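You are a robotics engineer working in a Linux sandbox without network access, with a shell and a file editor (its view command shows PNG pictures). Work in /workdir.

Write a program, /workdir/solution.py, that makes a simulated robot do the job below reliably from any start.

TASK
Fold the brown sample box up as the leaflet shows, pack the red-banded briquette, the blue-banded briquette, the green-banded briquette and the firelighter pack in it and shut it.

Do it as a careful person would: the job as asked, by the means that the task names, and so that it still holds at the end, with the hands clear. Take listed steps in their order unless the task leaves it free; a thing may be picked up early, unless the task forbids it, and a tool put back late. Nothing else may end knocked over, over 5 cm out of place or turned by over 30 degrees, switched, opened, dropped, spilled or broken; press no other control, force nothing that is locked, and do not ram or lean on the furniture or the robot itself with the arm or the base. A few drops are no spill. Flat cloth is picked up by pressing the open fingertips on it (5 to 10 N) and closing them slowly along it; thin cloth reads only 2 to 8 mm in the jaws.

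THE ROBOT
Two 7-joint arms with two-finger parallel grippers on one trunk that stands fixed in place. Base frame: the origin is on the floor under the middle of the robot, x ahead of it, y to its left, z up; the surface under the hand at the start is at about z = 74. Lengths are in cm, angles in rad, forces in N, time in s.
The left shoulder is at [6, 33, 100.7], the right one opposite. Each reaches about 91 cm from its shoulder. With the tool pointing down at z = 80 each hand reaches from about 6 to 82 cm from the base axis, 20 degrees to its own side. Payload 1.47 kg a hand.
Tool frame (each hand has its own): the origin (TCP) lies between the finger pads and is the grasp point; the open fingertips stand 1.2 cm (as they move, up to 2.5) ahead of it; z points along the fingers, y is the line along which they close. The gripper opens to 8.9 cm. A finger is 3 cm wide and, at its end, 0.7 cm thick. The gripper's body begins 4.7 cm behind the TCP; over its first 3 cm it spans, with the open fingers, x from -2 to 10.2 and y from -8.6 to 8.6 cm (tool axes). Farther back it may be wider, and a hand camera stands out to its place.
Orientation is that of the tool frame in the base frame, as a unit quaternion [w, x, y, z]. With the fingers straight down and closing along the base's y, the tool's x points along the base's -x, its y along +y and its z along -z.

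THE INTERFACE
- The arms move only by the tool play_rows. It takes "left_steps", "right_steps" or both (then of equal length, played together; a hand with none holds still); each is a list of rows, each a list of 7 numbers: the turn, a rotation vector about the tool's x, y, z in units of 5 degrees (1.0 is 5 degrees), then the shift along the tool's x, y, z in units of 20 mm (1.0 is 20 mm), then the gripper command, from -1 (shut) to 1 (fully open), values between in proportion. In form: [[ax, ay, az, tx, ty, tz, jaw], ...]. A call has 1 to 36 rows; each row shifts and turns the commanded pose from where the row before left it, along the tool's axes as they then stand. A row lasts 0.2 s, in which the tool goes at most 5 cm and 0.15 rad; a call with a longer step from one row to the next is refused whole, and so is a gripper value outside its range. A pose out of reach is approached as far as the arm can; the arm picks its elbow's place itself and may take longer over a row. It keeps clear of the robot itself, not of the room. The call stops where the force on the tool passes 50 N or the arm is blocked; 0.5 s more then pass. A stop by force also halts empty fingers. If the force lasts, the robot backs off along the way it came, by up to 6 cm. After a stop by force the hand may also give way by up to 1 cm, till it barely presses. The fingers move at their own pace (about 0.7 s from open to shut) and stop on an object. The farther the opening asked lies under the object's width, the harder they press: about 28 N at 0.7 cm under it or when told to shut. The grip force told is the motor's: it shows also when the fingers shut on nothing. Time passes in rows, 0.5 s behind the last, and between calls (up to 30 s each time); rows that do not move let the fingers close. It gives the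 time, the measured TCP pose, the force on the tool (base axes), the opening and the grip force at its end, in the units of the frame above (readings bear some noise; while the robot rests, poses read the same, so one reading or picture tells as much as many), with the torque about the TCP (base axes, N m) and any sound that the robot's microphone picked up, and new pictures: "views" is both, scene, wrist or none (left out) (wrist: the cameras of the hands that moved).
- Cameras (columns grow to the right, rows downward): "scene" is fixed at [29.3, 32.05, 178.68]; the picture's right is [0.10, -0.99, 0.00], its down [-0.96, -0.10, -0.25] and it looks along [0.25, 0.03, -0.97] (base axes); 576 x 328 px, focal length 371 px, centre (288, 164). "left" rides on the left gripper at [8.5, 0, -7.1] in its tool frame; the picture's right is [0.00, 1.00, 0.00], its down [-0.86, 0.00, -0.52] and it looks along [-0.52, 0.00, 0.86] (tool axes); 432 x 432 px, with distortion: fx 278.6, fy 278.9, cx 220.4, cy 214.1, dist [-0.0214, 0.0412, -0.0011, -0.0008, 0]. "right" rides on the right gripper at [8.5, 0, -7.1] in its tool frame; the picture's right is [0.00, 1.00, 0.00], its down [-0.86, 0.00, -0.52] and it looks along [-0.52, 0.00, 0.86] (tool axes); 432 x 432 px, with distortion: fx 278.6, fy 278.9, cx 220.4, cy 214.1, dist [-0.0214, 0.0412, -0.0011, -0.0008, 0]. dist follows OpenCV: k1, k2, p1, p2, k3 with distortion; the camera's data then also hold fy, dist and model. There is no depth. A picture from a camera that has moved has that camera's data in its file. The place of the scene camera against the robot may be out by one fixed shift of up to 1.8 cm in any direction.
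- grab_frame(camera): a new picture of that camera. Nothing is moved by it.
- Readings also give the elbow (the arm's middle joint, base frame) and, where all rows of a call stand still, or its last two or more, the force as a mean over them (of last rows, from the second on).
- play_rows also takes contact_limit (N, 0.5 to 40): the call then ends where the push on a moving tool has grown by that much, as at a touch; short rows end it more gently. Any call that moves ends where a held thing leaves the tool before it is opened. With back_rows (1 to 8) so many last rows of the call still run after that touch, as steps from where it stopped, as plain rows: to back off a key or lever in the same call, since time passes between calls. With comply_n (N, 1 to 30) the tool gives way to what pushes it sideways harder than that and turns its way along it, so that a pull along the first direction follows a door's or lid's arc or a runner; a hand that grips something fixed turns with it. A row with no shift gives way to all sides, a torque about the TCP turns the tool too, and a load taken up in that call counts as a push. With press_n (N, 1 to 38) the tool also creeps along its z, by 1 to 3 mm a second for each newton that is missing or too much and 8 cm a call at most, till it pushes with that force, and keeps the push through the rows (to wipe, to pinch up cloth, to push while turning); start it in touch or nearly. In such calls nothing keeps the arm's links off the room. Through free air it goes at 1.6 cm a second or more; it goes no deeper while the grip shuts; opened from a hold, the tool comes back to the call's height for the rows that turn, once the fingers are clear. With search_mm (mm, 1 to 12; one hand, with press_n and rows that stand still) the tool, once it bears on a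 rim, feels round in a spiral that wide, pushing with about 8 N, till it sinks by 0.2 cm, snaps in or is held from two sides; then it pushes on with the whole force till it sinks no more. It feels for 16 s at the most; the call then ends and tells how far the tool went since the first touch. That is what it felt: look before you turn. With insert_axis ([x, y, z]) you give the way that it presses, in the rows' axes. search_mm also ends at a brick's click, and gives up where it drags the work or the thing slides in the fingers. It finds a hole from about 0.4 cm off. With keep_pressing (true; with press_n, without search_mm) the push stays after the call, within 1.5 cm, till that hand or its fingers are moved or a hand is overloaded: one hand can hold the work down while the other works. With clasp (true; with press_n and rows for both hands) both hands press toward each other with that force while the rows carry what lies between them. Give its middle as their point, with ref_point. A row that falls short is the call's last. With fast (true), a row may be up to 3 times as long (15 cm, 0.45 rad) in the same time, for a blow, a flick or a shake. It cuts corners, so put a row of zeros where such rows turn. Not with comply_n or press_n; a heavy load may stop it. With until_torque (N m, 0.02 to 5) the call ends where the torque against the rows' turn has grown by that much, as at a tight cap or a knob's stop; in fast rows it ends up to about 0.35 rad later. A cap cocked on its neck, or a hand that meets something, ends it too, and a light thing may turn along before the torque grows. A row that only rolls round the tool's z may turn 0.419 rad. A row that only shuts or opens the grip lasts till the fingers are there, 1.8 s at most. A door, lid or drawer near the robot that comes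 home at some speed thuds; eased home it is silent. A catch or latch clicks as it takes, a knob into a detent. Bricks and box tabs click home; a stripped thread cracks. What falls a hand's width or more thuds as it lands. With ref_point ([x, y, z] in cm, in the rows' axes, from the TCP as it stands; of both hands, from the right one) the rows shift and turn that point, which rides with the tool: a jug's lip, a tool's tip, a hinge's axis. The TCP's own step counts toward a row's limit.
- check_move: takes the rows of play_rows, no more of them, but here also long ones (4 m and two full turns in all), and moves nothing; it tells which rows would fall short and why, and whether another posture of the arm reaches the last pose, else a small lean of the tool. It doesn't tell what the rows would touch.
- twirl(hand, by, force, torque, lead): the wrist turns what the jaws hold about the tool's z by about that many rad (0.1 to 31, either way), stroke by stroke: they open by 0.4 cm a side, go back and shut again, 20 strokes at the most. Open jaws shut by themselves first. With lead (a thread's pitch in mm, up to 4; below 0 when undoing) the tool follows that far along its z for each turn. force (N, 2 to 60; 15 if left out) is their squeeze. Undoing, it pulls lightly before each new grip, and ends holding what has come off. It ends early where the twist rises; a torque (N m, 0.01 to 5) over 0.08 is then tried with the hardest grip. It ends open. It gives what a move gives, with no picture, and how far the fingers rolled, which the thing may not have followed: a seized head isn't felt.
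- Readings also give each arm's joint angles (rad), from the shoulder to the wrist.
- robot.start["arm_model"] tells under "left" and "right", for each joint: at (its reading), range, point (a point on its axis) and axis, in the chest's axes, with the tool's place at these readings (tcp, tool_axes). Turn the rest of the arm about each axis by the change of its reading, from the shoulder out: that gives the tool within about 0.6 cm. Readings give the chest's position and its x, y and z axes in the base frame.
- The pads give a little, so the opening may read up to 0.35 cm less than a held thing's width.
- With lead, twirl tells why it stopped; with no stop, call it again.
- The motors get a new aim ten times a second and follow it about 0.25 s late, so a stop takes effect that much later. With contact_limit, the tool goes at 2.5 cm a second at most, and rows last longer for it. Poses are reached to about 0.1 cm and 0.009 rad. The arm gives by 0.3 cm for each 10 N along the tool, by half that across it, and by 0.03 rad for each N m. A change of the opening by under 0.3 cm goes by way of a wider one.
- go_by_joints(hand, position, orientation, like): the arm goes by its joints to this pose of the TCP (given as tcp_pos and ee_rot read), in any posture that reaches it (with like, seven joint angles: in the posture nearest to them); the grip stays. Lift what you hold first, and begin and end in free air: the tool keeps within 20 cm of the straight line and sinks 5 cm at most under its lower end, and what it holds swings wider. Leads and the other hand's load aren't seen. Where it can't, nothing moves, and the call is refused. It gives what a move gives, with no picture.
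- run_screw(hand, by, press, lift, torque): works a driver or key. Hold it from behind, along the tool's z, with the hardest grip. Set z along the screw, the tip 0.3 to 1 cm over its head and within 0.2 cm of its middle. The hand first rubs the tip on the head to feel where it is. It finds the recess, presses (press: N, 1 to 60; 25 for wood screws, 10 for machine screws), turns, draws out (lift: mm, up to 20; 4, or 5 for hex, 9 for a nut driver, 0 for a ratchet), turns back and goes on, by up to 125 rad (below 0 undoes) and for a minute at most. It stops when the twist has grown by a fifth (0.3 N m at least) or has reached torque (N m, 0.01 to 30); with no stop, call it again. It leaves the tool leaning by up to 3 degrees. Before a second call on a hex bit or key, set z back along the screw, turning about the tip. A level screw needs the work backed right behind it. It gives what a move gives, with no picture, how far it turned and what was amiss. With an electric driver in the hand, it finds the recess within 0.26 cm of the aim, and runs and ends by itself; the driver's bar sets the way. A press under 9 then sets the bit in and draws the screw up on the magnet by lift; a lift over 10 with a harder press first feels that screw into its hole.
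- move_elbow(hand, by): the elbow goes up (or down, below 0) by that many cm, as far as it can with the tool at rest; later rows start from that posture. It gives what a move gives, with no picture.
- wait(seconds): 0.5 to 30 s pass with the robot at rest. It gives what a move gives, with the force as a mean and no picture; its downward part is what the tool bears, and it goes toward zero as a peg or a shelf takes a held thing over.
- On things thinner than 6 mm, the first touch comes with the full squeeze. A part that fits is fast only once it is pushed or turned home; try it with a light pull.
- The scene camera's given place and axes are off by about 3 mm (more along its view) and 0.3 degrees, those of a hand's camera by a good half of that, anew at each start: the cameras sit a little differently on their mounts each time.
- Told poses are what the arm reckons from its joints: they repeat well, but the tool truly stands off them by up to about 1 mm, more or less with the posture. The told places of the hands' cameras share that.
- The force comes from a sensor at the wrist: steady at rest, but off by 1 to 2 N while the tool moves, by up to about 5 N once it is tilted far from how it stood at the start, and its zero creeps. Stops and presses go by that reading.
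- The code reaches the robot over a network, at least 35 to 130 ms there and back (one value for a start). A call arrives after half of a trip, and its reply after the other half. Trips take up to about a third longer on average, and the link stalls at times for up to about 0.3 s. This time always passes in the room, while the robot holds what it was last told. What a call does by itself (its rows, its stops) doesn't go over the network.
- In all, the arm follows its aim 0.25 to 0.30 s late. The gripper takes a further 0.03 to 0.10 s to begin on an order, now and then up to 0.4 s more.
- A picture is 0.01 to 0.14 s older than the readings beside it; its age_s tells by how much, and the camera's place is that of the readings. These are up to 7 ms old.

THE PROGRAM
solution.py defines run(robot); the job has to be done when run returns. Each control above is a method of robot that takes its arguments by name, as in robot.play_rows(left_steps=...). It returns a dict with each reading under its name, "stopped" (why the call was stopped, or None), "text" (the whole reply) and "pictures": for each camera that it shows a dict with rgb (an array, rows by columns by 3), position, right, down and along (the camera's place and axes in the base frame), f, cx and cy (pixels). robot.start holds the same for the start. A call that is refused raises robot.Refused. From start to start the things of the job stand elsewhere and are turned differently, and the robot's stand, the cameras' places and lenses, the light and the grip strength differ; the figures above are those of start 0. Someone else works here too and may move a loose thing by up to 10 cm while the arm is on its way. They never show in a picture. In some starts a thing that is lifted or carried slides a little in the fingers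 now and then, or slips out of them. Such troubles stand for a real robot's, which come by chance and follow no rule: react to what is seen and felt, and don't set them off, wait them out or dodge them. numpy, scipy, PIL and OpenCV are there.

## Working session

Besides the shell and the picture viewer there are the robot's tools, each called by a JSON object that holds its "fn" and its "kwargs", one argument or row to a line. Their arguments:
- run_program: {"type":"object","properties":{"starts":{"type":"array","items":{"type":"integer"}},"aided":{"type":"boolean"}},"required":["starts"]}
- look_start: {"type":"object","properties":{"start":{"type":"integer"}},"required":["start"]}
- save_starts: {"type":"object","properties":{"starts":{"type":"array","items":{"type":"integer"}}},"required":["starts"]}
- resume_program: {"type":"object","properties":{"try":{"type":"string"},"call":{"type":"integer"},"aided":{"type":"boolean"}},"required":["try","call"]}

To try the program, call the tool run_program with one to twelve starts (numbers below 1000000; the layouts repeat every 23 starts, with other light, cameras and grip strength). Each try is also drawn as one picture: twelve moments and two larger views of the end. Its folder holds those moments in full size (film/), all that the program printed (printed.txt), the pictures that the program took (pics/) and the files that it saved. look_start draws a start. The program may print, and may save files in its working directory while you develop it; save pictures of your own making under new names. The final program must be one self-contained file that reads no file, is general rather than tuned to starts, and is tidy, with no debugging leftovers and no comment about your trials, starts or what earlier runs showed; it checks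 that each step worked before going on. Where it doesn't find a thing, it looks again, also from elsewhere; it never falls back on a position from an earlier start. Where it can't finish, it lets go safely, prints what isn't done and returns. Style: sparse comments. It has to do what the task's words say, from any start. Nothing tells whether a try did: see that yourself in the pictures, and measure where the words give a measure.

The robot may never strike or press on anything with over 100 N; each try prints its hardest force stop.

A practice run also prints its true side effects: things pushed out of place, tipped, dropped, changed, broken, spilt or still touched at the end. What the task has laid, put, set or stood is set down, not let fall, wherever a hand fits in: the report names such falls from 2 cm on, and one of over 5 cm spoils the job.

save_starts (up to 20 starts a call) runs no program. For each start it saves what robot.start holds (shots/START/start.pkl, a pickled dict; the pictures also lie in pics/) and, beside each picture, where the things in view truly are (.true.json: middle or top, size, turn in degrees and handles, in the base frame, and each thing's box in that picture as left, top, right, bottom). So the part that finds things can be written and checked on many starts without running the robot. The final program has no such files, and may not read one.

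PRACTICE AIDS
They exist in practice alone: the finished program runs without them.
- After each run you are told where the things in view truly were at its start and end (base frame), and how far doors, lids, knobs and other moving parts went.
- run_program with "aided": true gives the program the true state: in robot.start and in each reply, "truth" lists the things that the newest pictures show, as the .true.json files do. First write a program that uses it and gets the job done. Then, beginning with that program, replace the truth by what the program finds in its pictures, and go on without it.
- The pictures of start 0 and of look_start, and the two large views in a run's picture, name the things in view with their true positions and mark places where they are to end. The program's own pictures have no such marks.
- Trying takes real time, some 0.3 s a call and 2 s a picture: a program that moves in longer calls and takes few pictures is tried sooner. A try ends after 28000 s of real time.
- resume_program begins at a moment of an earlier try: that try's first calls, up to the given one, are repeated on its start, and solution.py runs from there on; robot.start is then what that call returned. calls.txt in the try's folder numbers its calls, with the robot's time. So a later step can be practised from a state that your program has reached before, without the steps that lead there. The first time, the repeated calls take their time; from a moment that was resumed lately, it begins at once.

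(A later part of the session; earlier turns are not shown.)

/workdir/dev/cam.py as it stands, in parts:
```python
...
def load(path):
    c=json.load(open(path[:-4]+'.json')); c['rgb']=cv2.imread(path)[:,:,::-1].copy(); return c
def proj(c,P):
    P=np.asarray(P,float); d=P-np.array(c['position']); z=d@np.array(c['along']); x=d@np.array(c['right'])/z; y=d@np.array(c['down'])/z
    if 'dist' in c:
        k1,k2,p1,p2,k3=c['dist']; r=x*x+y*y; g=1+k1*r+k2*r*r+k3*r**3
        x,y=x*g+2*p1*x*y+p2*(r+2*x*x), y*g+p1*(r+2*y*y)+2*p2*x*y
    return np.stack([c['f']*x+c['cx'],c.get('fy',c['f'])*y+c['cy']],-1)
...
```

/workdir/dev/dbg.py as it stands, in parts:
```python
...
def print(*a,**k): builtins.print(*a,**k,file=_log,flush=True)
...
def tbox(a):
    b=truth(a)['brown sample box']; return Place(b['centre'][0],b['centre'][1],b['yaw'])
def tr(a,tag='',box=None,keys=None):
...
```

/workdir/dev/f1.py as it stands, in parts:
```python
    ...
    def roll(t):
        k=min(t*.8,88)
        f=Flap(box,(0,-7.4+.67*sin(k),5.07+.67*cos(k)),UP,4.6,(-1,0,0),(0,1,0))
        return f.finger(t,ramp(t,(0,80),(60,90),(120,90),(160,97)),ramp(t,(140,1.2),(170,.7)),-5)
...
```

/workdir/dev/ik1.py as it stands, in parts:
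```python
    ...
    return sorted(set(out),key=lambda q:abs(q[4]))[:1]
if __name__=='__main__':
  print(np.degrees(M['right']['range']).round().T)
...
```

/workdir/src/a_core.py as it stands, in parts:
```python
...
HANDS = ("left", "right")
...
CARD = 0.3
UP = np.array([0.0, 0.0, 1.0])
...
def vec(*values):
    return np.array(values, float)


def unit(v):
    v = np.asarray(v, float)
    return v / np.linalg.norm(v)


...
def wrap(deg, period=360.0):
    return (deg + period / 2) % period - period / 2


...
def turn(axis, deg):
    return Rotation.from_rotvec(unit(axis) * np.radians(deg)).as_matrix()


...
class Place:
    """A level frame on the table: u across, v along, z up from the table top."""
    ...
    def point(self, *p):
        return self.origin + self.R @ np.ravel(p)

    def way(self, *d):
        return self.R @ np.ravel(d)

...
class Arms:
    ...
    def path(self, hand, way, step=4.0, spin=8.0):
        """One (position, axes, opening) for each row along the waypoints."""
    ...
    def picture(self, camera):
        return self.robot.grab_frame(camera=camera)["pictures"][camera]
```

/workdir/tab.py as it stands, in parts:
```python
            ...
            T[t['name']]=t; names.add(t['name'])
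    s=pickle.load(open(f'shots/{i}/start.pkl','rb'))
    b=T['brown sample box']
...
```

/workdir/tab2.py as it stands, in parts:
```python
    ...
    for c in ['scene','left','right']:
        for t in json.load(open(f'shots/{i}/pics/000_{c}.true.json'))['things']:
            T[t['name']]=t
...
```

View /workdir/tmp/m.png

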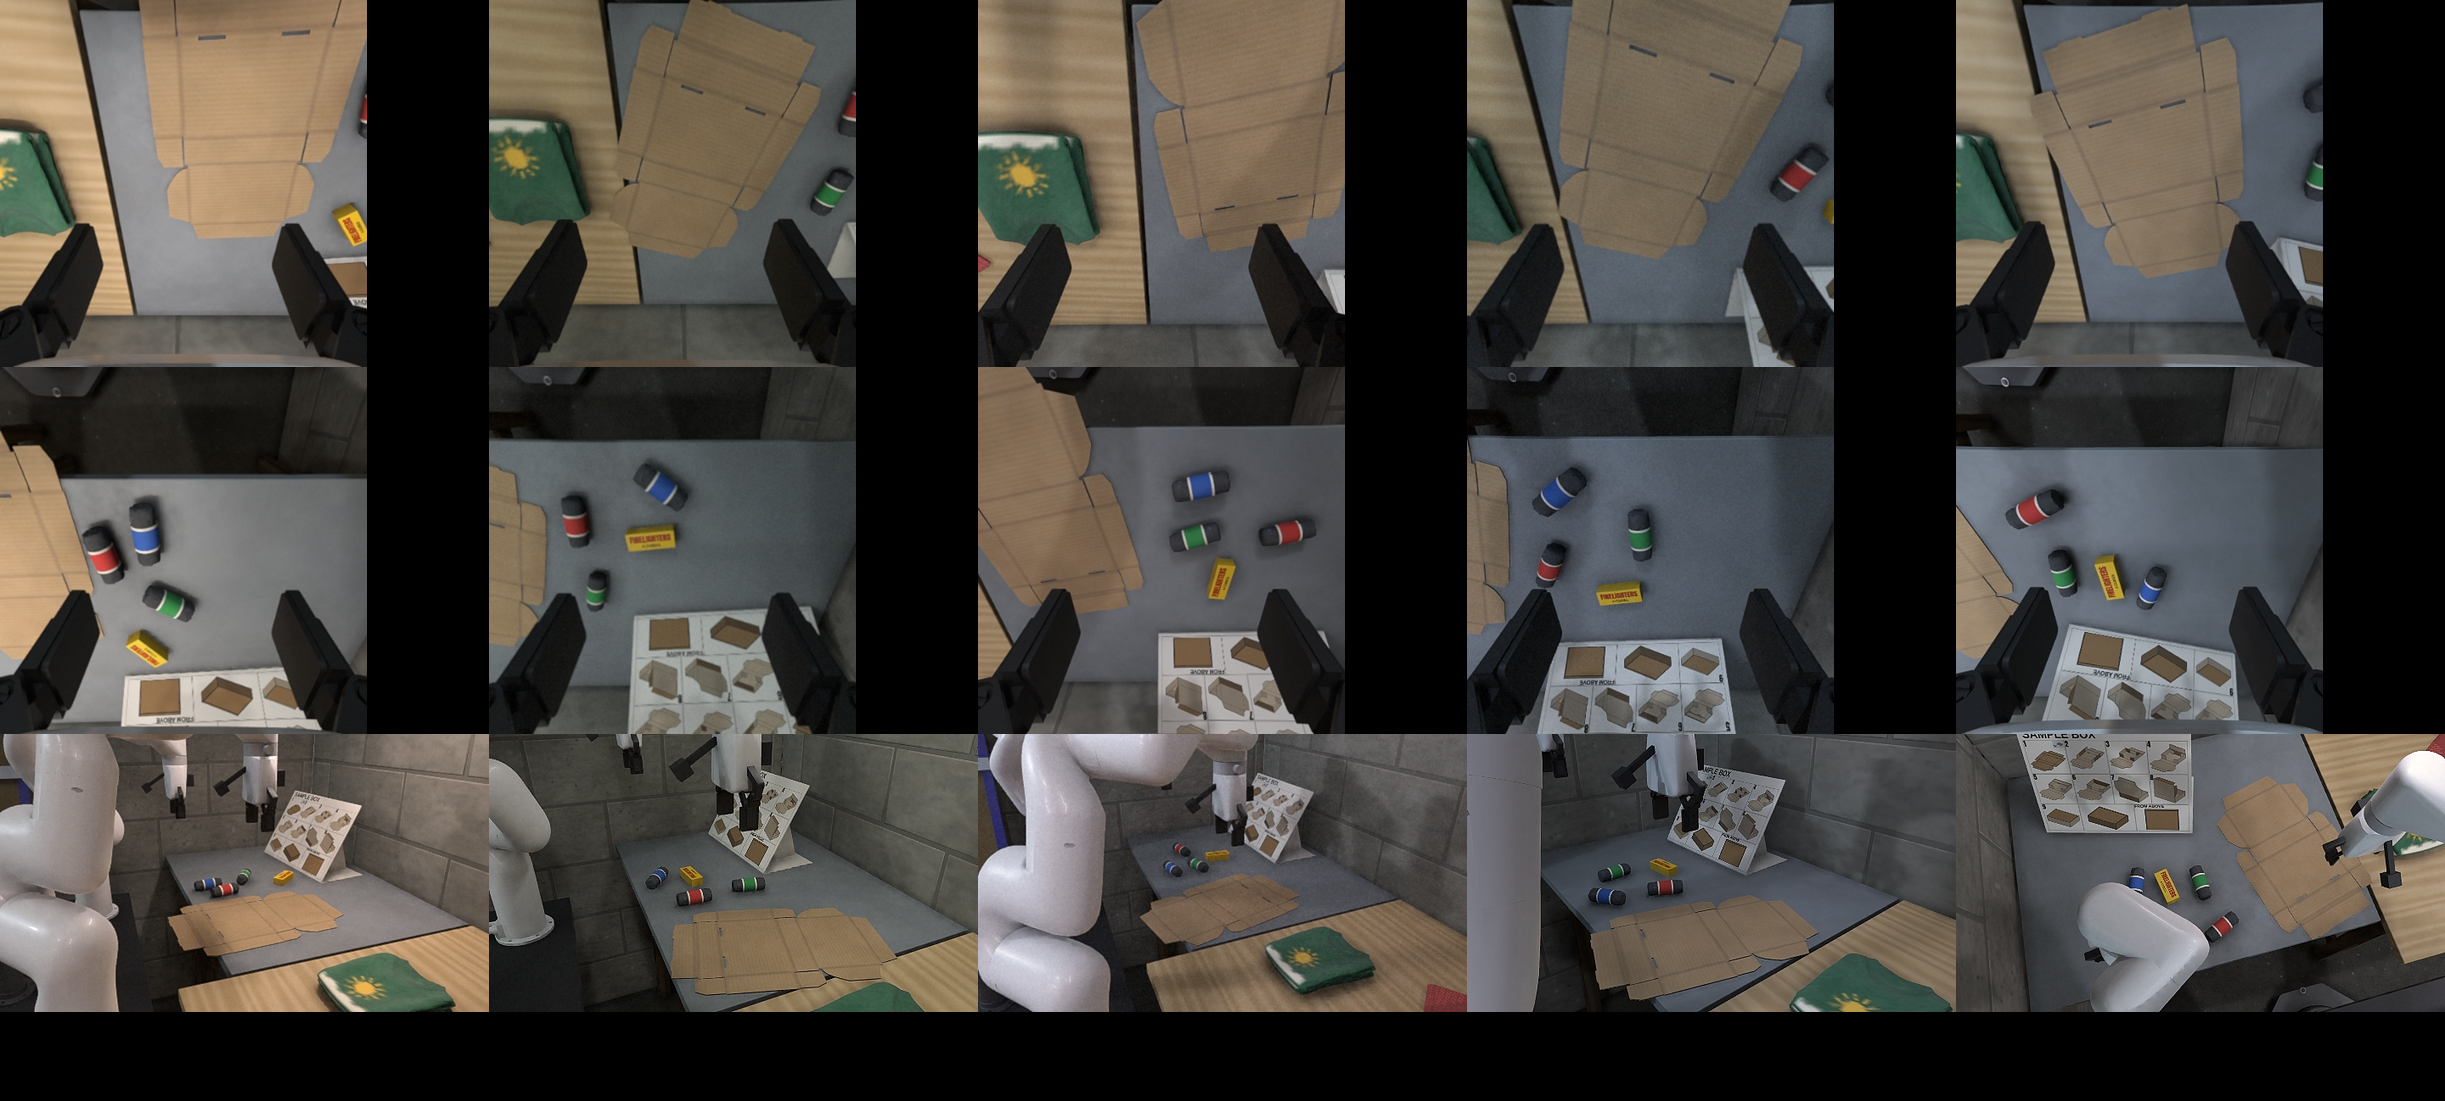

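```bash
cd /workdir && cat > dev/col.py <<'E'
import pickle,json,sys,numpy as np,cv2
sys.path.insert(0,'dev'); from cam import proj
np.set_printoptions(precision=2,suppress=True,linewidth=200)
def things(i):
    T={}
    for c in ['scene','left','right']:
        for t in json.load(open(f'shots/{i}/pics/000_{c}.true.json'))['things']: T[t['name']]=t
    return T
def samp(c,P):
    uv=proj(c,P).round().astype(int); ok=(uv[:,0]>2)&(uv[:,0]<429)&(uv[:,1]>2)&(uv[:,1]<255)
    return np.median(c['rgb'][uv[ok,1],uv[ok,0]],0) if ok.any() else np.full(3,np.nan)
def ch(v): return np.array([np.log(v[0]/v[2]),np.log(v[1]**2/v[0]/v[2])/2,v.mean()/100])
if __name__=='__main__':
  tiles=[]
  for i in range(23):
    s=pickle.load(open(f'shots/{i}/start.pkl','rb')); T=things(i); b=T['brown sample box']; g=np.random.rand(300,3)*(1,1,0)
    R,L=s['pictures']['right'],s['pictures']['left']
    if i%2==0: print(i,'card',ch(samp(R,np.array(b['centre'])+(g-.5)*(10,10,0))),'tab',ch(samp(L,(42,40,74)+g*(25,25,0))),'wood',ch(samp(R,(30,-20,74)+g*(20,8,0))),'floor',ch(samp(L,(22,30,74)+g*(10,30,0))))
    X,Y=np.meshgrid(np.arange(95,20,-.3),np.arange(75,-25,-.3),indexing='ij'); P=np.dstack([X,Y,74+0*X]); im=np.zeros(X.shape+(3,),np.uint8)
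    for c in (L,R):
        uv=proj(c,P).astype(np.float32)-.5; w=cv2.remap(c['rgb'],uv[...,0],uv[...,1],1); m=(w.max(2)>0)&((im.max(2)<45)|(Y<25)&(w.max(2)>45)); im[m]=w[m]
    cv2.putText(im,str(i),(3,20),0,.7,(255,255,255),2); tiles.append(im)
  tiles.append(tiles[0]*0)
  cv2.imwrite('tmp/m.png',np.vstack([np.hstack(tiles[k:k+6]) for k in range(0,24,6)])[...,::-1])
E
python3 dev/col.py
```

```text
0 card [0.4  0.08 1.17] tab [-0.11  0.04  1.27] wood [0.38 0.1  1.24] floor [0.03 0.04 0.38]
2 card [0.42 0.03 1.12] tab [-0.08  0.    1.3 ] wood [0.37 0.05 1.18] floor [0.08 0.02 0.43]
4 card [0.47 0.07 0.99] tab [-0.09  0.02  0.87] wood [0.45 0.09 1.11] floor [0.08 0.08 0.25]
6 card [0.48 0.07 1.18] tab [ 0.22 -0.01  0.96] wood [0.47 0.09 1.2 ] floor [0.47 0.03 0.35]
8 card [0.48 0.06 0.9 ] tab [0.02 0.01 0.89] wood [0.45 0.08 0.96] floor [0.14 0.   0.28]
10 card [0.42 0.02 1.06] tab [-0.06 -0.02  0.84] wood [0.38 0.04 1.18] floor [ 0.09 -0.01  0.32]
12 card [0.51 0.06 1.05] tab [0.06 0.01 0.88] wood [0.47 0.06 1.06] floor [0.2  0.04 0.3 ]
14 card [0.39 0.05 0.98] tab [-0.07  0.03  0.82] wood [0.35 0.07 1.18] floor [0.06 0.03 0.35]
16 card [0.47 0.06 0.87] tab [-0.23  0.04  0.92] wood [0.46 0.09 0.99] floor [-0.1   0.05  0.3 ]
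18 card [0.46 0.07 1.25] tab [-0.06  0.01  0.98] wood [0.42 0.1  1.18] floor [0.08 0.04 0.24]
20 card [0.39 0.04 1.04] tab [-0.16  0.01  0.89] wood [0.37 0.05 1.33] floor [-0.01  0.05  0.36]
22 card [0.35 0.04 0.97] tab [-0.17 -0.03  0.93] wood [0.31 0.06 0.96] floor [-0.04  0.02  0.25]
```

View /workdir/tmp/m.png

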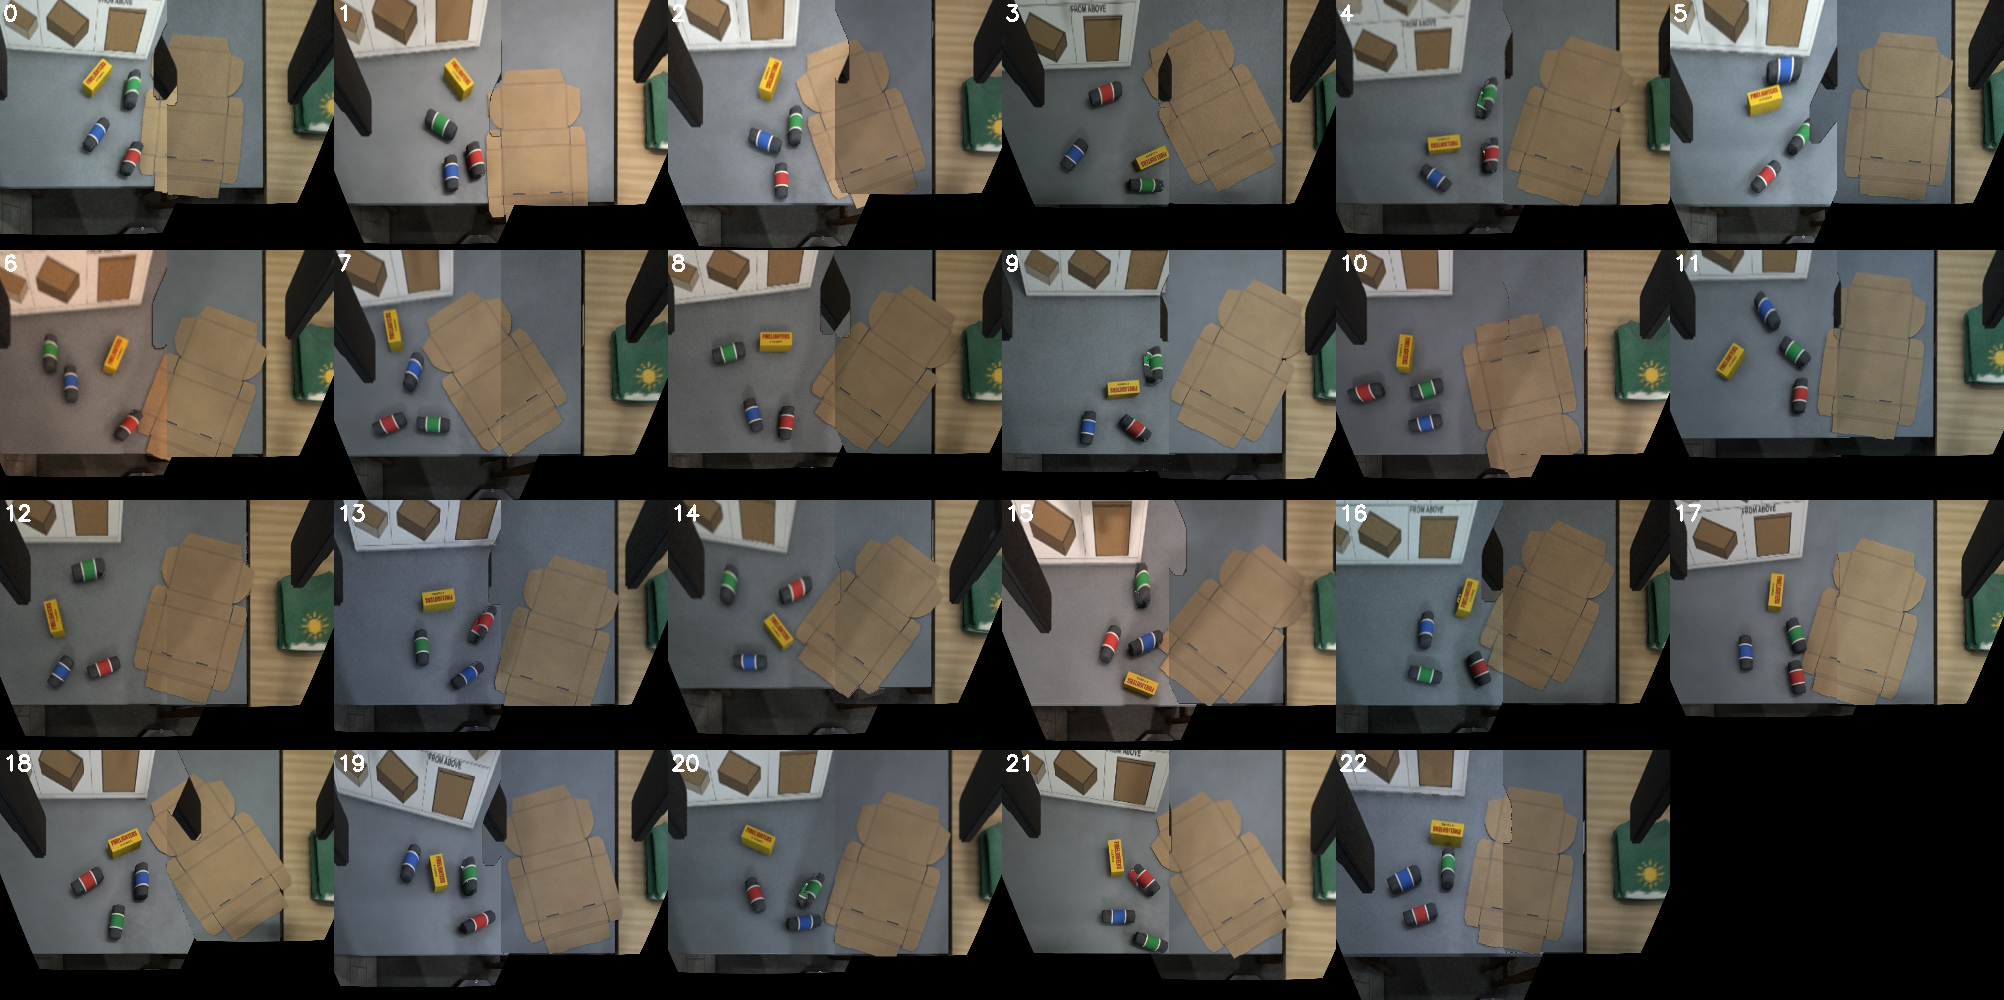

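```bash
cd /workdir && cat > src/b_see.py <<'E'


def whole(*half):
    return [*half, *[(-u, v) for u, v in reversed(half)]]


def blank_panels():
    """For each panel of the flat blank: its parent, a point of its crease, the way into it, its outline."""
    panels = {
        "base": (None, (0, 0), (0, 1), whole((10.15, -7.4), (10.15, 7.4))),
        "front wall": ("base", (0, -7.4), (0, -1), whole((10.15, -12.32), (10.15, -7.4))),
        "wall top": ("front wall", (0, -12.32), (0, -1), whole((9.85, -12.99), (9.85, -12.32))),
        "inner wall": ("wall top", (0, -12.99), (0, -1), whole((9.65, -17.6), (9.85, -12.99))),
        "back wall": ("base", (0, 7.4), (0, 1), whole((10.15, 7.4), (10.15, 12.32))),
        "lid": ("back wall", (0, 12.32), (0, 1), whole((9.68, 12.32), (9.68, 26.18))),
        "flap": ("lid", (0, 26.18), (0, 1), whole((9.05, 26.18), (8.1, 30.15))),
    }
    for s, name in ((1, "right"), (-1, "left")):
        def sided(*outline):
            return [(s * u, v) for u, v in outline]
        side = name + " side"
        panels[side] = "base", (s * 10.15, 0), (s, 0), sided((10.15, -7.07), (15.07, -7.07), (15.07, 7.07), (10.15, 7.07))
        for e, end, length in ((-1, "front", 12.95), (1, "back", 12.6)):
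            panels[f"{name} {end} ear"] = side, (0, e * 7.07), (0, e), sided(
                (10.35, e * 7.07), (14.9, e * 7.07), (14.9, e * (length - 1.9)), (13.9, e * length), (10.35, e * length))
        panels[name + " wing"] = "lid", (s * 9.68, 0), (s, 0), sided(
            (9.68, 12.7), (10.7, 12.95), (11.8, 13.9), (12.8, 15.2), (13.6, 17.5), (13.9, 19.5), (13.8, 23.8), (9.68, 25.4))
    return panels


PANELS = blank_panels()


def folded(folds):
    """For each panel the 4x4 matrix from the flat blank to its place at these crease angles."""
    moves = {}
    for name, (parent, crease, way, _) in PANELS.items():
        move, pivot = np.eye(4), vec(*crease, CARD / 2)
        if folds.get(name):
            move[:3, :3] = turn((way[1], -way[0], 0), folds[name])
            move[:3, 3] = pivot - move[:3, :3] @ pivot
        moves[name] = moves[parent] @ move if parent else move
    return moves


def moved(move, points):
    return points @ move[:3, :3].T + move[:3, 3]


def solids(box, folds):
    """The corners of each panel in the base frame."""
    return [box.points(moved(move, vec(*[(u, v, z) for u, v in PANELS[name][3] for z in (0, CARD)])))
            for name, move in folded(folds).items()]


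class Shot:
    """A picture from a hand's camera, with the robot's own parts masked."""

    def __init__(self, picture, mount):
        self.data, self.mount = picture, mount
        self.rgb = np.asarray(picture["rgb"], np.float32)
        self.clear = np.ones(self.rgb.shape[:2], bool)
        logs = np.log(cv2.GaussianBlur(self.rgb, (0, 0), 0.7) + 12)
        self.warmth = logs[..., 0] - logs[..., 2]

    def camera(self):
        """Place and axes, corrected by the mount's shift and turn."""
        frame = vec(*[self.data[k] for k in ("right", "down", "along")])
        return self.data["position"] + self.mount[:3] @ frame, Rotation.from_rotvec(self.mount[3:]).as_matrix() @ frame

    def project(self, points):
        place, frame = self.camera()
        seen = (points - place) @ frame.T
        x, y = np.moveaxis(seen[..., :2] / np.maximum(seen[..., 2:], 0.5), -1, 0)
        k1, k2, p1, p2, k3 = self.data.get("dist", np.zeros(5))
        r = np.minimum(x * x + y * y, 1.4)
        gain = 1 + r * (k1 + r * (k2 + r * k3))
        a, b = np.clip(x, -1, 1), np.clip(y, -1, 1)
        x, y = x * gain + 2 * p1 * a * b + p2 * (r + 2 * a * a), y * gain + 2 * p2 * a * b + p1 * (r + 2 * b * b)
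        return np.stack([self.data["f"] * x + self.data["cx"] - 0.5,
                         self.data.get("fy", self.data["f"]) * y + self.data["cy"] - 0.5], -1)

    def cover(self, shapes, scale=1):
        """The mask of convex shapes, each given by its corners."""
        mask = np.zeros(np.multiply(self.clear.shape, scale), np.uint8)
        for corners in shapes:
            pixels = np.clip((self.project(corners) + 0.5) * scale - 0.5, -2e4, 2e4)
            cv2.fillConvexPoly(mask, cv2.convexHull(np.int32(pixels * 8)), 1, shift=3)
        return mask > 0

    def hide(self, shapes):
        self.clear &= ~ndimage.binary_dilation(self.cover(shapes), iterations=3)

    def read(self, image, pixels):
        """An image's values at these pixels; NaN where nothing can be seen."""
        at = np.moveaxis(pixels[..., ::-1], -1, 0)
        return ndimage.map_coordinates(np.where(self.clear, image, np.nan), at, order=1, cval=np.nan)

    def at(self, image, points):
        return self.read(image, self.project(points))


class Rim:
    """Points on the outline that the box shows in a picture, and where the picture has that outline."""

    def __init__(self, shot, box, folds, skip=()):
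        self.shot, self.parts, normals = shot, {}, []
        mask = shot.cover(solids(box, folds), 2)
        for name, move in folded(folds).items():
            corners = vec(*[(u, v, 0) for u, v in PANELS[name][3]])
            flat, along = [], []
            for a, b in zip(corners, np.roll(corners, -1, 0)):
                n = max(1, int(np.linalg.norm(b - a) / 0.6))
                flat += [a + (b - a) * (k + 0.5) / n for k in range(n)]
                along += [unit(b - a) * 0.1] * n
            low, high, ahead = (shot.project(box.points(moved(move, flat + shift)))
                                for shift in (0 * UP, CARD * UP, np.array(along)))
            normal = (ahead - low)[:, ::-1] * (1, -1)
            normal /= np.linalg.norm(normal, axis=1, keepdims=True) + 1e-9
            normal *= np.sign(np.sum(normal * (low - low.mean(0)), 1))[:, None]
            upper = np.sum((high - low) * normal, 1) > 0
            pixels = np.where(upper[:, None], high, low)
            free = np.full(len(flat), name not in skip)
            for reach in (1.2, 4):
                at = ((pixels + reach * normal + 0.5) * 2 - 0.5)[:, ::-1].T
                free &= ~ndimage.map_coordinates(mask, at, order=0, cval=0)
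            self.parts[name] = (flat + CARD * upper[:, None] * UP)[free]
            normals.append(normal[free])
        self.normals = np.concatenate(normals)

    def points(self, folds):
        return np.concatenate([moved(move, self.parts[name]) for name, move in folded(folds).items()])

    def match(self, box, folds, reach):
        """Finds the nearest step from card to background across each point."""
        pixels = self.shot.project(box.points(self.points(folds)))
        steps = np.arange(-reach - 2, reach + 2.1, 0.5)
        profile = self.shot.read(self.shot.warmth, pixels[:, None] + steps[:, None] * self.normals[:, None])
        drop, steps = profile[:, :-6] - profile[:, 6:], steps[3:-3]
        self.visible = np.isfinite(drop[:, np.abs(steps) < 1.1]).all(1)
        drop = np.nan_to_num(drop)
        best = np.argmax(np.minimum(drop, 0.45) * (1 - 0.4 * np.abs(steps) / reach), 1)
        peak = drop[np.arange(len(best)), best]
        weights = np.clip(drop - 0.5 * peak[:, None], 0, None) * (np.abs(steps - steps[best][:, None]) < 2.6) + 1e-9
        self.found = self.visible & (peak > 0.13)
        self.edges = pixels + (weights @ steps / weights.sum(1))[:, None] * self.normals

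    def misses(self, box, folds):
        pixels = self.shot.project(box.points(self.points(folds)))
        return np.sum((pixels - self.edges) * self.normals, 1)[self.found]


def search_box(shots, box, folds, reach, swing, step=1.0):
    """The place within reach and swing of a guess whose outline has most card inside and least outside."""
    shifts = np.mgrid[-reach:reach + 0.1:step, -reach:reach + 0.1:step, 0:1].reshape(3, -1).T
    yaws = box.yaw + np.arange(-swing, swing + 0.1, 3 * step)
    scores = np.zeros((len(yaws), len(shifts)))
    for shot in shots:
        rim = Rim(shot, box, folds)
        points, normals = rim.points(folds)[::3], rim.normals[::3]
        here = shot.project(box.points(points))
        out = np.stack([np.sum((shot.project(box.points(points + d)) - here) * normals, 1) for d in np.eye(3)], 1) * (1, 1, 0)
        out *= step / (np.linalg.norm(out, axis=1, keepdims=True) + 1e-9)
        for k, yaw in enumerate(yaws):
            turned = Place(*box.origin[:2], yaw)
            inner, outer = (shot.at(shot.warmth, turned.points(points + s * out) + shifts[:, None]) for s in (-1, 1))
            scores[k] += np.nansum(np.clip(inner - outer, -0.35, 0.35), 1)
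    k, i = np.unravel_index(np.argmax(scores), scores.shape)
    return Place(*(box.origin + shifts[i])[:2], yaws[k])


class Fit:
    """The box's place and its loose creases, fitted to the outline in some pictures."""

    def __init__(self, shots, box, folds, loose=(), mounts=(), skip=(), reaches=(12, 7, 4, 3)):
        first = np.r_[box.origin[:2], box.yaw, [folds.get(name, 0) for name in loose], np.ravel(mounts)]
        spread = np.r_[5, 5, 15, np.full(len(loose), 8.0), np.tile([0.1, 0.1, 0.15, 0.002, 0.002, 0.002], len(mounts))]
        prior = np.r_[first[:3 + len(loose)], np.zeros(6 * len(mounts))]

        def misses(x):
            self.box, self.folds = Place(*x[:3]), {**folds, **dict(zip(loose, x[3:]))}
            for mount, values in zip(mounts, x[3 + len(loose):].reshape(-1, 6)):
                mount[:] = values
            return np.concatenate([rim.misses(self.box, self.folds) for rim in rims] + [(x - prior) / spread])

        x, rims = first, []
        for reach in reaches:
            misses(x)
            rims = [Rim(shot, self.box, self.folds, skip) for shot in shots]
            for rim in rims:
                rim.match(self.box, self.folds, reach)
            result = optimize.least_squares(misses, x, loss="cauchy", f_scale=reach / 4, x_scale=spread, max_nfev=12)
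            x = result.x
        self.hits = int(np.sum(np.abs(misses(x)[:-len(x)]) < 1.2))
        self.share = self.hits / max(1, sum(rim.visible.sum() for rim in rims))
        doubt = np.sqrt(np.diag(np.linalg.pinv(result.jac.T @ result.jac)))
        self.sure = self.share > 0.45 and self.hits > 30 and doubt[:2].max() < 0.08 and doubt[2] < 0.4
        self.doubt = dict(zip(loose, doubt[3:]))
E
python3 - <<'E'
s=open('/workdir/src/a_core.py').read()
s=s.replace('''    def way(self, *d):''','''    def points(self, many):
        return self.origin + many @ self.R.T

    def way(self, *d):''')
open('/workdir/src/a_core.py','w').write(s)
E
cat > dev/v0.py <<'E'
import pickle,json,sys,time
for f in ('a_core','b_see'): exec(open(f'/workdir/src/{f}.py').read())
sys.path.insert(0,'/workdir/dev'); from col import things
np.set_printoptions(precision=2,suppress=True,linewidth=200)
def truebox(T):
    b=T['brown sample box']; A=[];B=[]
    L={'back wall':(0,9.86),'front wall':(0,-9.86),'inner wall':(0,-15.42),'lid':(0,19.25),'left side':(-12.61,0),'right side':(12.61,0)}
    A=[(0,0)];B=[b['centre'][:2]]
    for k,v in L.items():
        if 'brown sample box '+k in T: A.append(v);B.append(T['brown sample box '+k]['centre'][:2])
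    A=np.array(A)@(1,1j);B=np.array(B)@(1,1j); r=((B-B.mean())*np.conj(A-A.mean())).sum(); r/=abs(r); o=B.mean()-r*A.mean()
    return Place(o.real,o.imag,np.degrees(np.angle(r)))
def draw(shot,fit,sc=2):
    im=cv2.resize(shot.rgb.astype(np.uint8),None,fx=sc,fy=sc,interpolation=cv2.INTER_CUBIC); m=cv2.resize(np.uint8(shot.clear),None,fx=sc,fy=sc)
    im[m==0]=im[m==0]*.6+(0,0,60)
    r=Rim(shot,fit.box,fit.folds); r.match(fit.box,fit.folds,3); px=shot.project(fit.box.points(r.points(fit.folds)))
    ok=r.found&(np.linalg.norm(px-r.edges,axis=1)<1.2)
    for p,o,v in zip(px,ok,r.visible):
        if v: cv2.circle(im,tuple(np.int32((p+.5)*sc*8-4)),10,(0,255,0) if o else (255,0,0),-1,cv2.LINE_AA,3)
    return im
if __name__=='__main__':
  E=[];ims=[]
  for i in range(23):
    s=pickle.load(open(f'shots/{i}/start.pkl','rb')); tb=truebox(things(i)); t=time.time()
    shots=[Shot(s['pictures'][h],np.zeros(6)) for h in HANDS]
    for q in shots: q.clear[255:,:135]=q.clear[255:,305:]=q.clear[412:]=False
    b=search_box(shots,Place(50,18,-90),{},24,180,2); b=search_box(shots,b,{},3,9); t1=time.time()-t
    f=Fit(shots[1:],b,{}); e=np.r_[(f.box.origin-tb.origin)[:2],wrap(f.box.yaw-tb.yaw)]; E.append(e)
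    print(i,e,f.hits,round(f.share,2),f.sure,f'{t1:.1f} {time.time()-t-t1:.1f}')
    if i in (3,12): ims.append(draw(shots[1],f))
  print(np.mean(E,0),np.std(E,0)); cv2.imwrite('tmp/m.png',np.hstack(ims)[...,::-1])
E
python3 dev/v0.py
```

```text
0 [-0.4   0.15  0.18] 112 0.9 True 3.6 0.1
1 [ 0.42 -0.01 -0.27] 127 0.86 True 2.6 0.1
2 [-0.18 -0.08  0.06] 93 0.94 True 1.8 0.1
3 [-0.19 -0.09 -0.42] 127 0.68 True 4.0 0.1
4 [-0.37  0.03  0.12] 163 0.71 True 2.7 0.1
5 [-0.02 -0.01  0.01] 99 0.45 False 4.1 0.1
6 [-0.22  0.17 -0.06] 143 0.75 True 3.0 0.1
7 [-0.12 -0.   -0.08] 84 0.89 True 2.0 0.1
8 [ 0.02  0.15 -0.22] 95 0.54 True 4.0 0.1
9 [ 0.1  -0.   -0.38] 159 0.81 True 3.7 0.1
10 [-0.08 -0.28  0.28] 84 0.8 True 2.2 0.1
11 [ 0.    0.1  -0.19] 172 0.89 True 3.7 0.1
12 [-0.25  0.23  0.08] 166 0.81 True 2.2 0.1
13 [ 0.37 -0.02  0.02] 120 0.69 True 4.0 0.1
14 [-0.04  0.11 -0.3 ] 107 0.69 True 2.0 0.1
15 [  9.67  -8.25 176.73] 61 0.26 False 2.6 0.1
16 [ 0.06  0.25 -0.01] 194 0.89 True 4.3 0.1
17 [ 0.1  -0.06  0.1 ] 133 0.92 True 2.3 0.1
18 [-0.23  0.06  0.21] 115 0.67 True 4.0 0.2
19 [-0.03 -0.36  0.06] 167 0.8 True 4.0 0.1
20 [-0.12 -0.16 -0.13] 198 0.93 True 2.8 0.1
21 [-0.12 -0.25  0.05] 152 0.77 True 3.1 0.1
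22 [ 0.19  0.01 -0.01] 110 0.94 True 2.3 0.2
[ 0.37 -0.36  7.65] [ 1.99  1.69 36.05]
```

View /workdir/tmp/m.png

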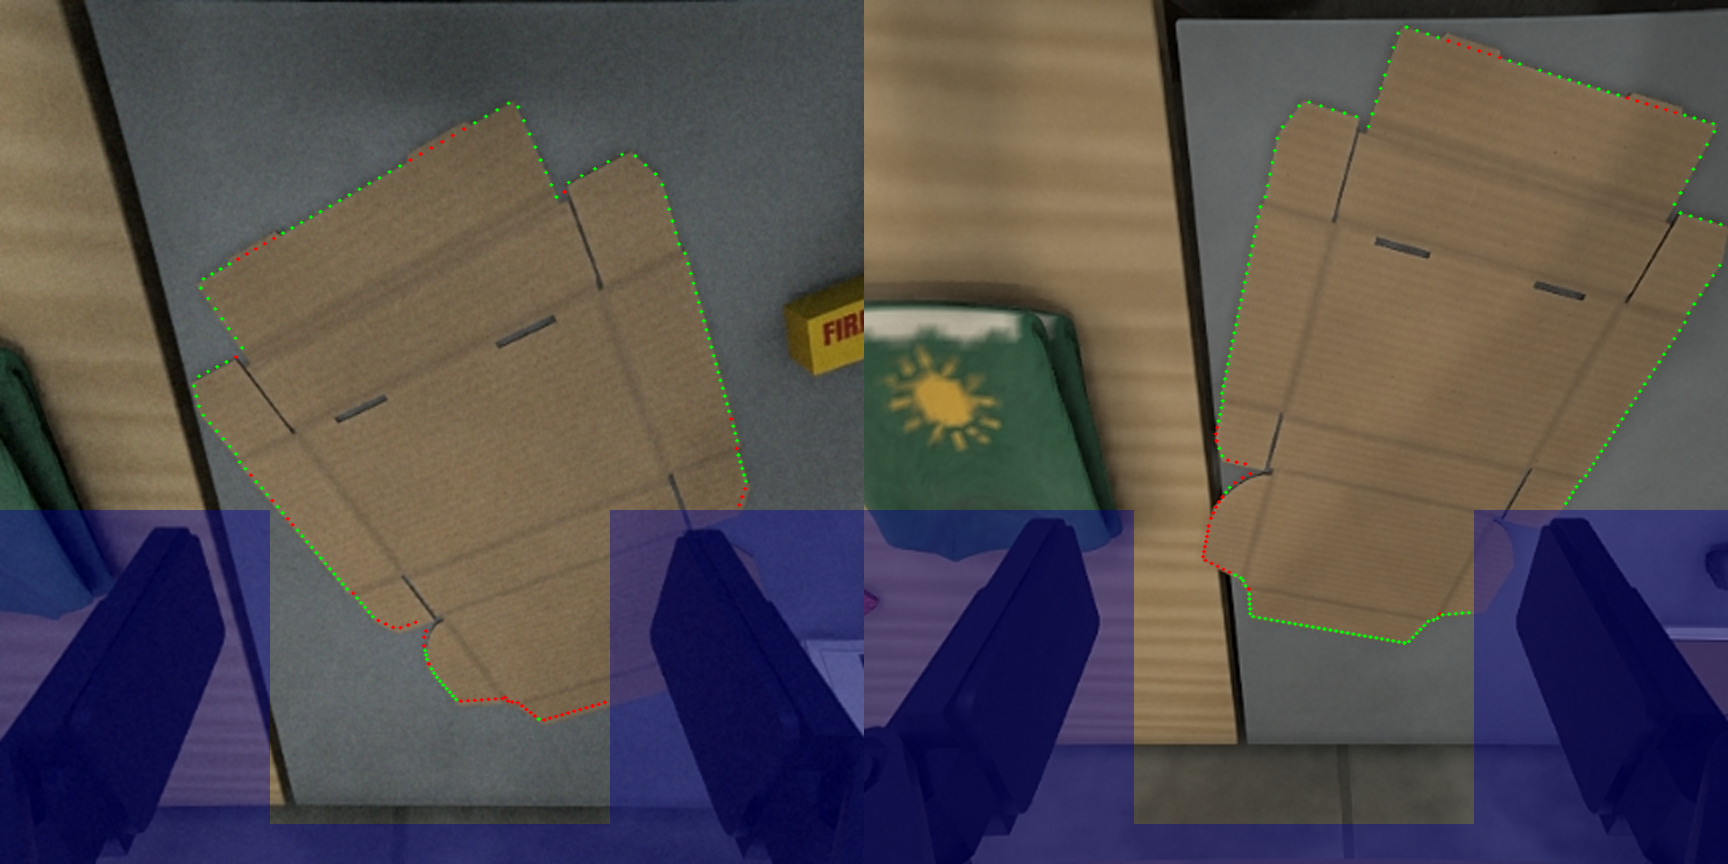

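```bash
cd /workdir && cat > dev/v1.py <<'E'
exec(open('/workdir/dev/v0.py').read().split("if __name__")[0])
S=20; U,V=np.meshgrid(np.arange(-17,17,1/S),np.arange(32,-20,-1/S)); acc=np.zeros(U.shape+(3,)); n=np.zeros(U.shape); M=[]
for i in range(23):
    s=pickle.load(open(f'shots/{i}/start.pkl','rb')); tb=truebox(things(i))
    m=np.zeros(6); q=Shot(s['pictures']['right'],m); q.clear[255:,:135]=q.clear[255:,305:]=q.clear[412:]=False
    f=Fit([q],tb,{},mounts=[m]); M.append(m*(1,1,1,57.3,57.3,57.3)); print(i,f.hits,round(f.share,2),M[-1],(f.box.origin-tb.origin)[:2]) if i%3==0 else 0
    P=f.box.points(np.dstack([U,V,U*0+.3])); d=np.linalg.norm(P-q.camera()[0],axis=2)
    w=np.dstack([q.at(q.rgb[...,k],P) for k in range(3)]); ok=np.isfinite(w[...,0]); g=ok*(30/d)**4
    acc+=np.nan_to_num(w)*g[...,None]; n+=g
print(np.std(M,0))
im=np.uint8(np.clip(acc/(n[...,None]+1e-9)*1.4,0,255))
for name,p in PANELS.items():
    pts=np.int32([((u+17)*S*8,(32-v)*S*8) for u,v in p[3]]); cv2.polylines(im,[pts],True,(255,0,0),1,cv2.LINE_AA,3)
cv2.imwrite('tmp/m.png',cv2.resize(np.hstack([im[:520],im[520:]]),None,fx=1.4,fy=1.4,interpolation=cv2.INTER_CUBIC)[...,::-1])
E
python3 dev/v1.py
```

```text
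0 115 0.92 [-0.    0.01 -0.02  0.02 -0.39 -0.01] [-0.39  0.39]
3 172 0.92 [ 0.   -0.02  0.12 -0.43  0.03  0.02] [-0.4  -0.07]
6 175 0.9 [-0.    0.01 -0.24  0.07 -0.03 -0.02] [-0.15  0.26]
9 159 0.82 [-0.    0.   -0.02 -0.03 -0.43 -0.01] [0.08 0.36]
12 175 0.85 [-0.   -0.01  0.2  -0.01 -0.32 -0.01] [-0.2   0.44]
15 164 0.73 [-0.   -0.01  0.27  0.05 -0.75 -0.01] [0.13 0.39]
18 119 0.7 [-0.    0.01 -0.04 -0.27  0.02  0.01] [-0.4   0.05]
21 150 0.75 [ 0.    0.01 -0.35 -0.    0.32  0.01] [-0.22 -0.46]
[0.   0.01 0.21 0.18 0.29 0.01]
```

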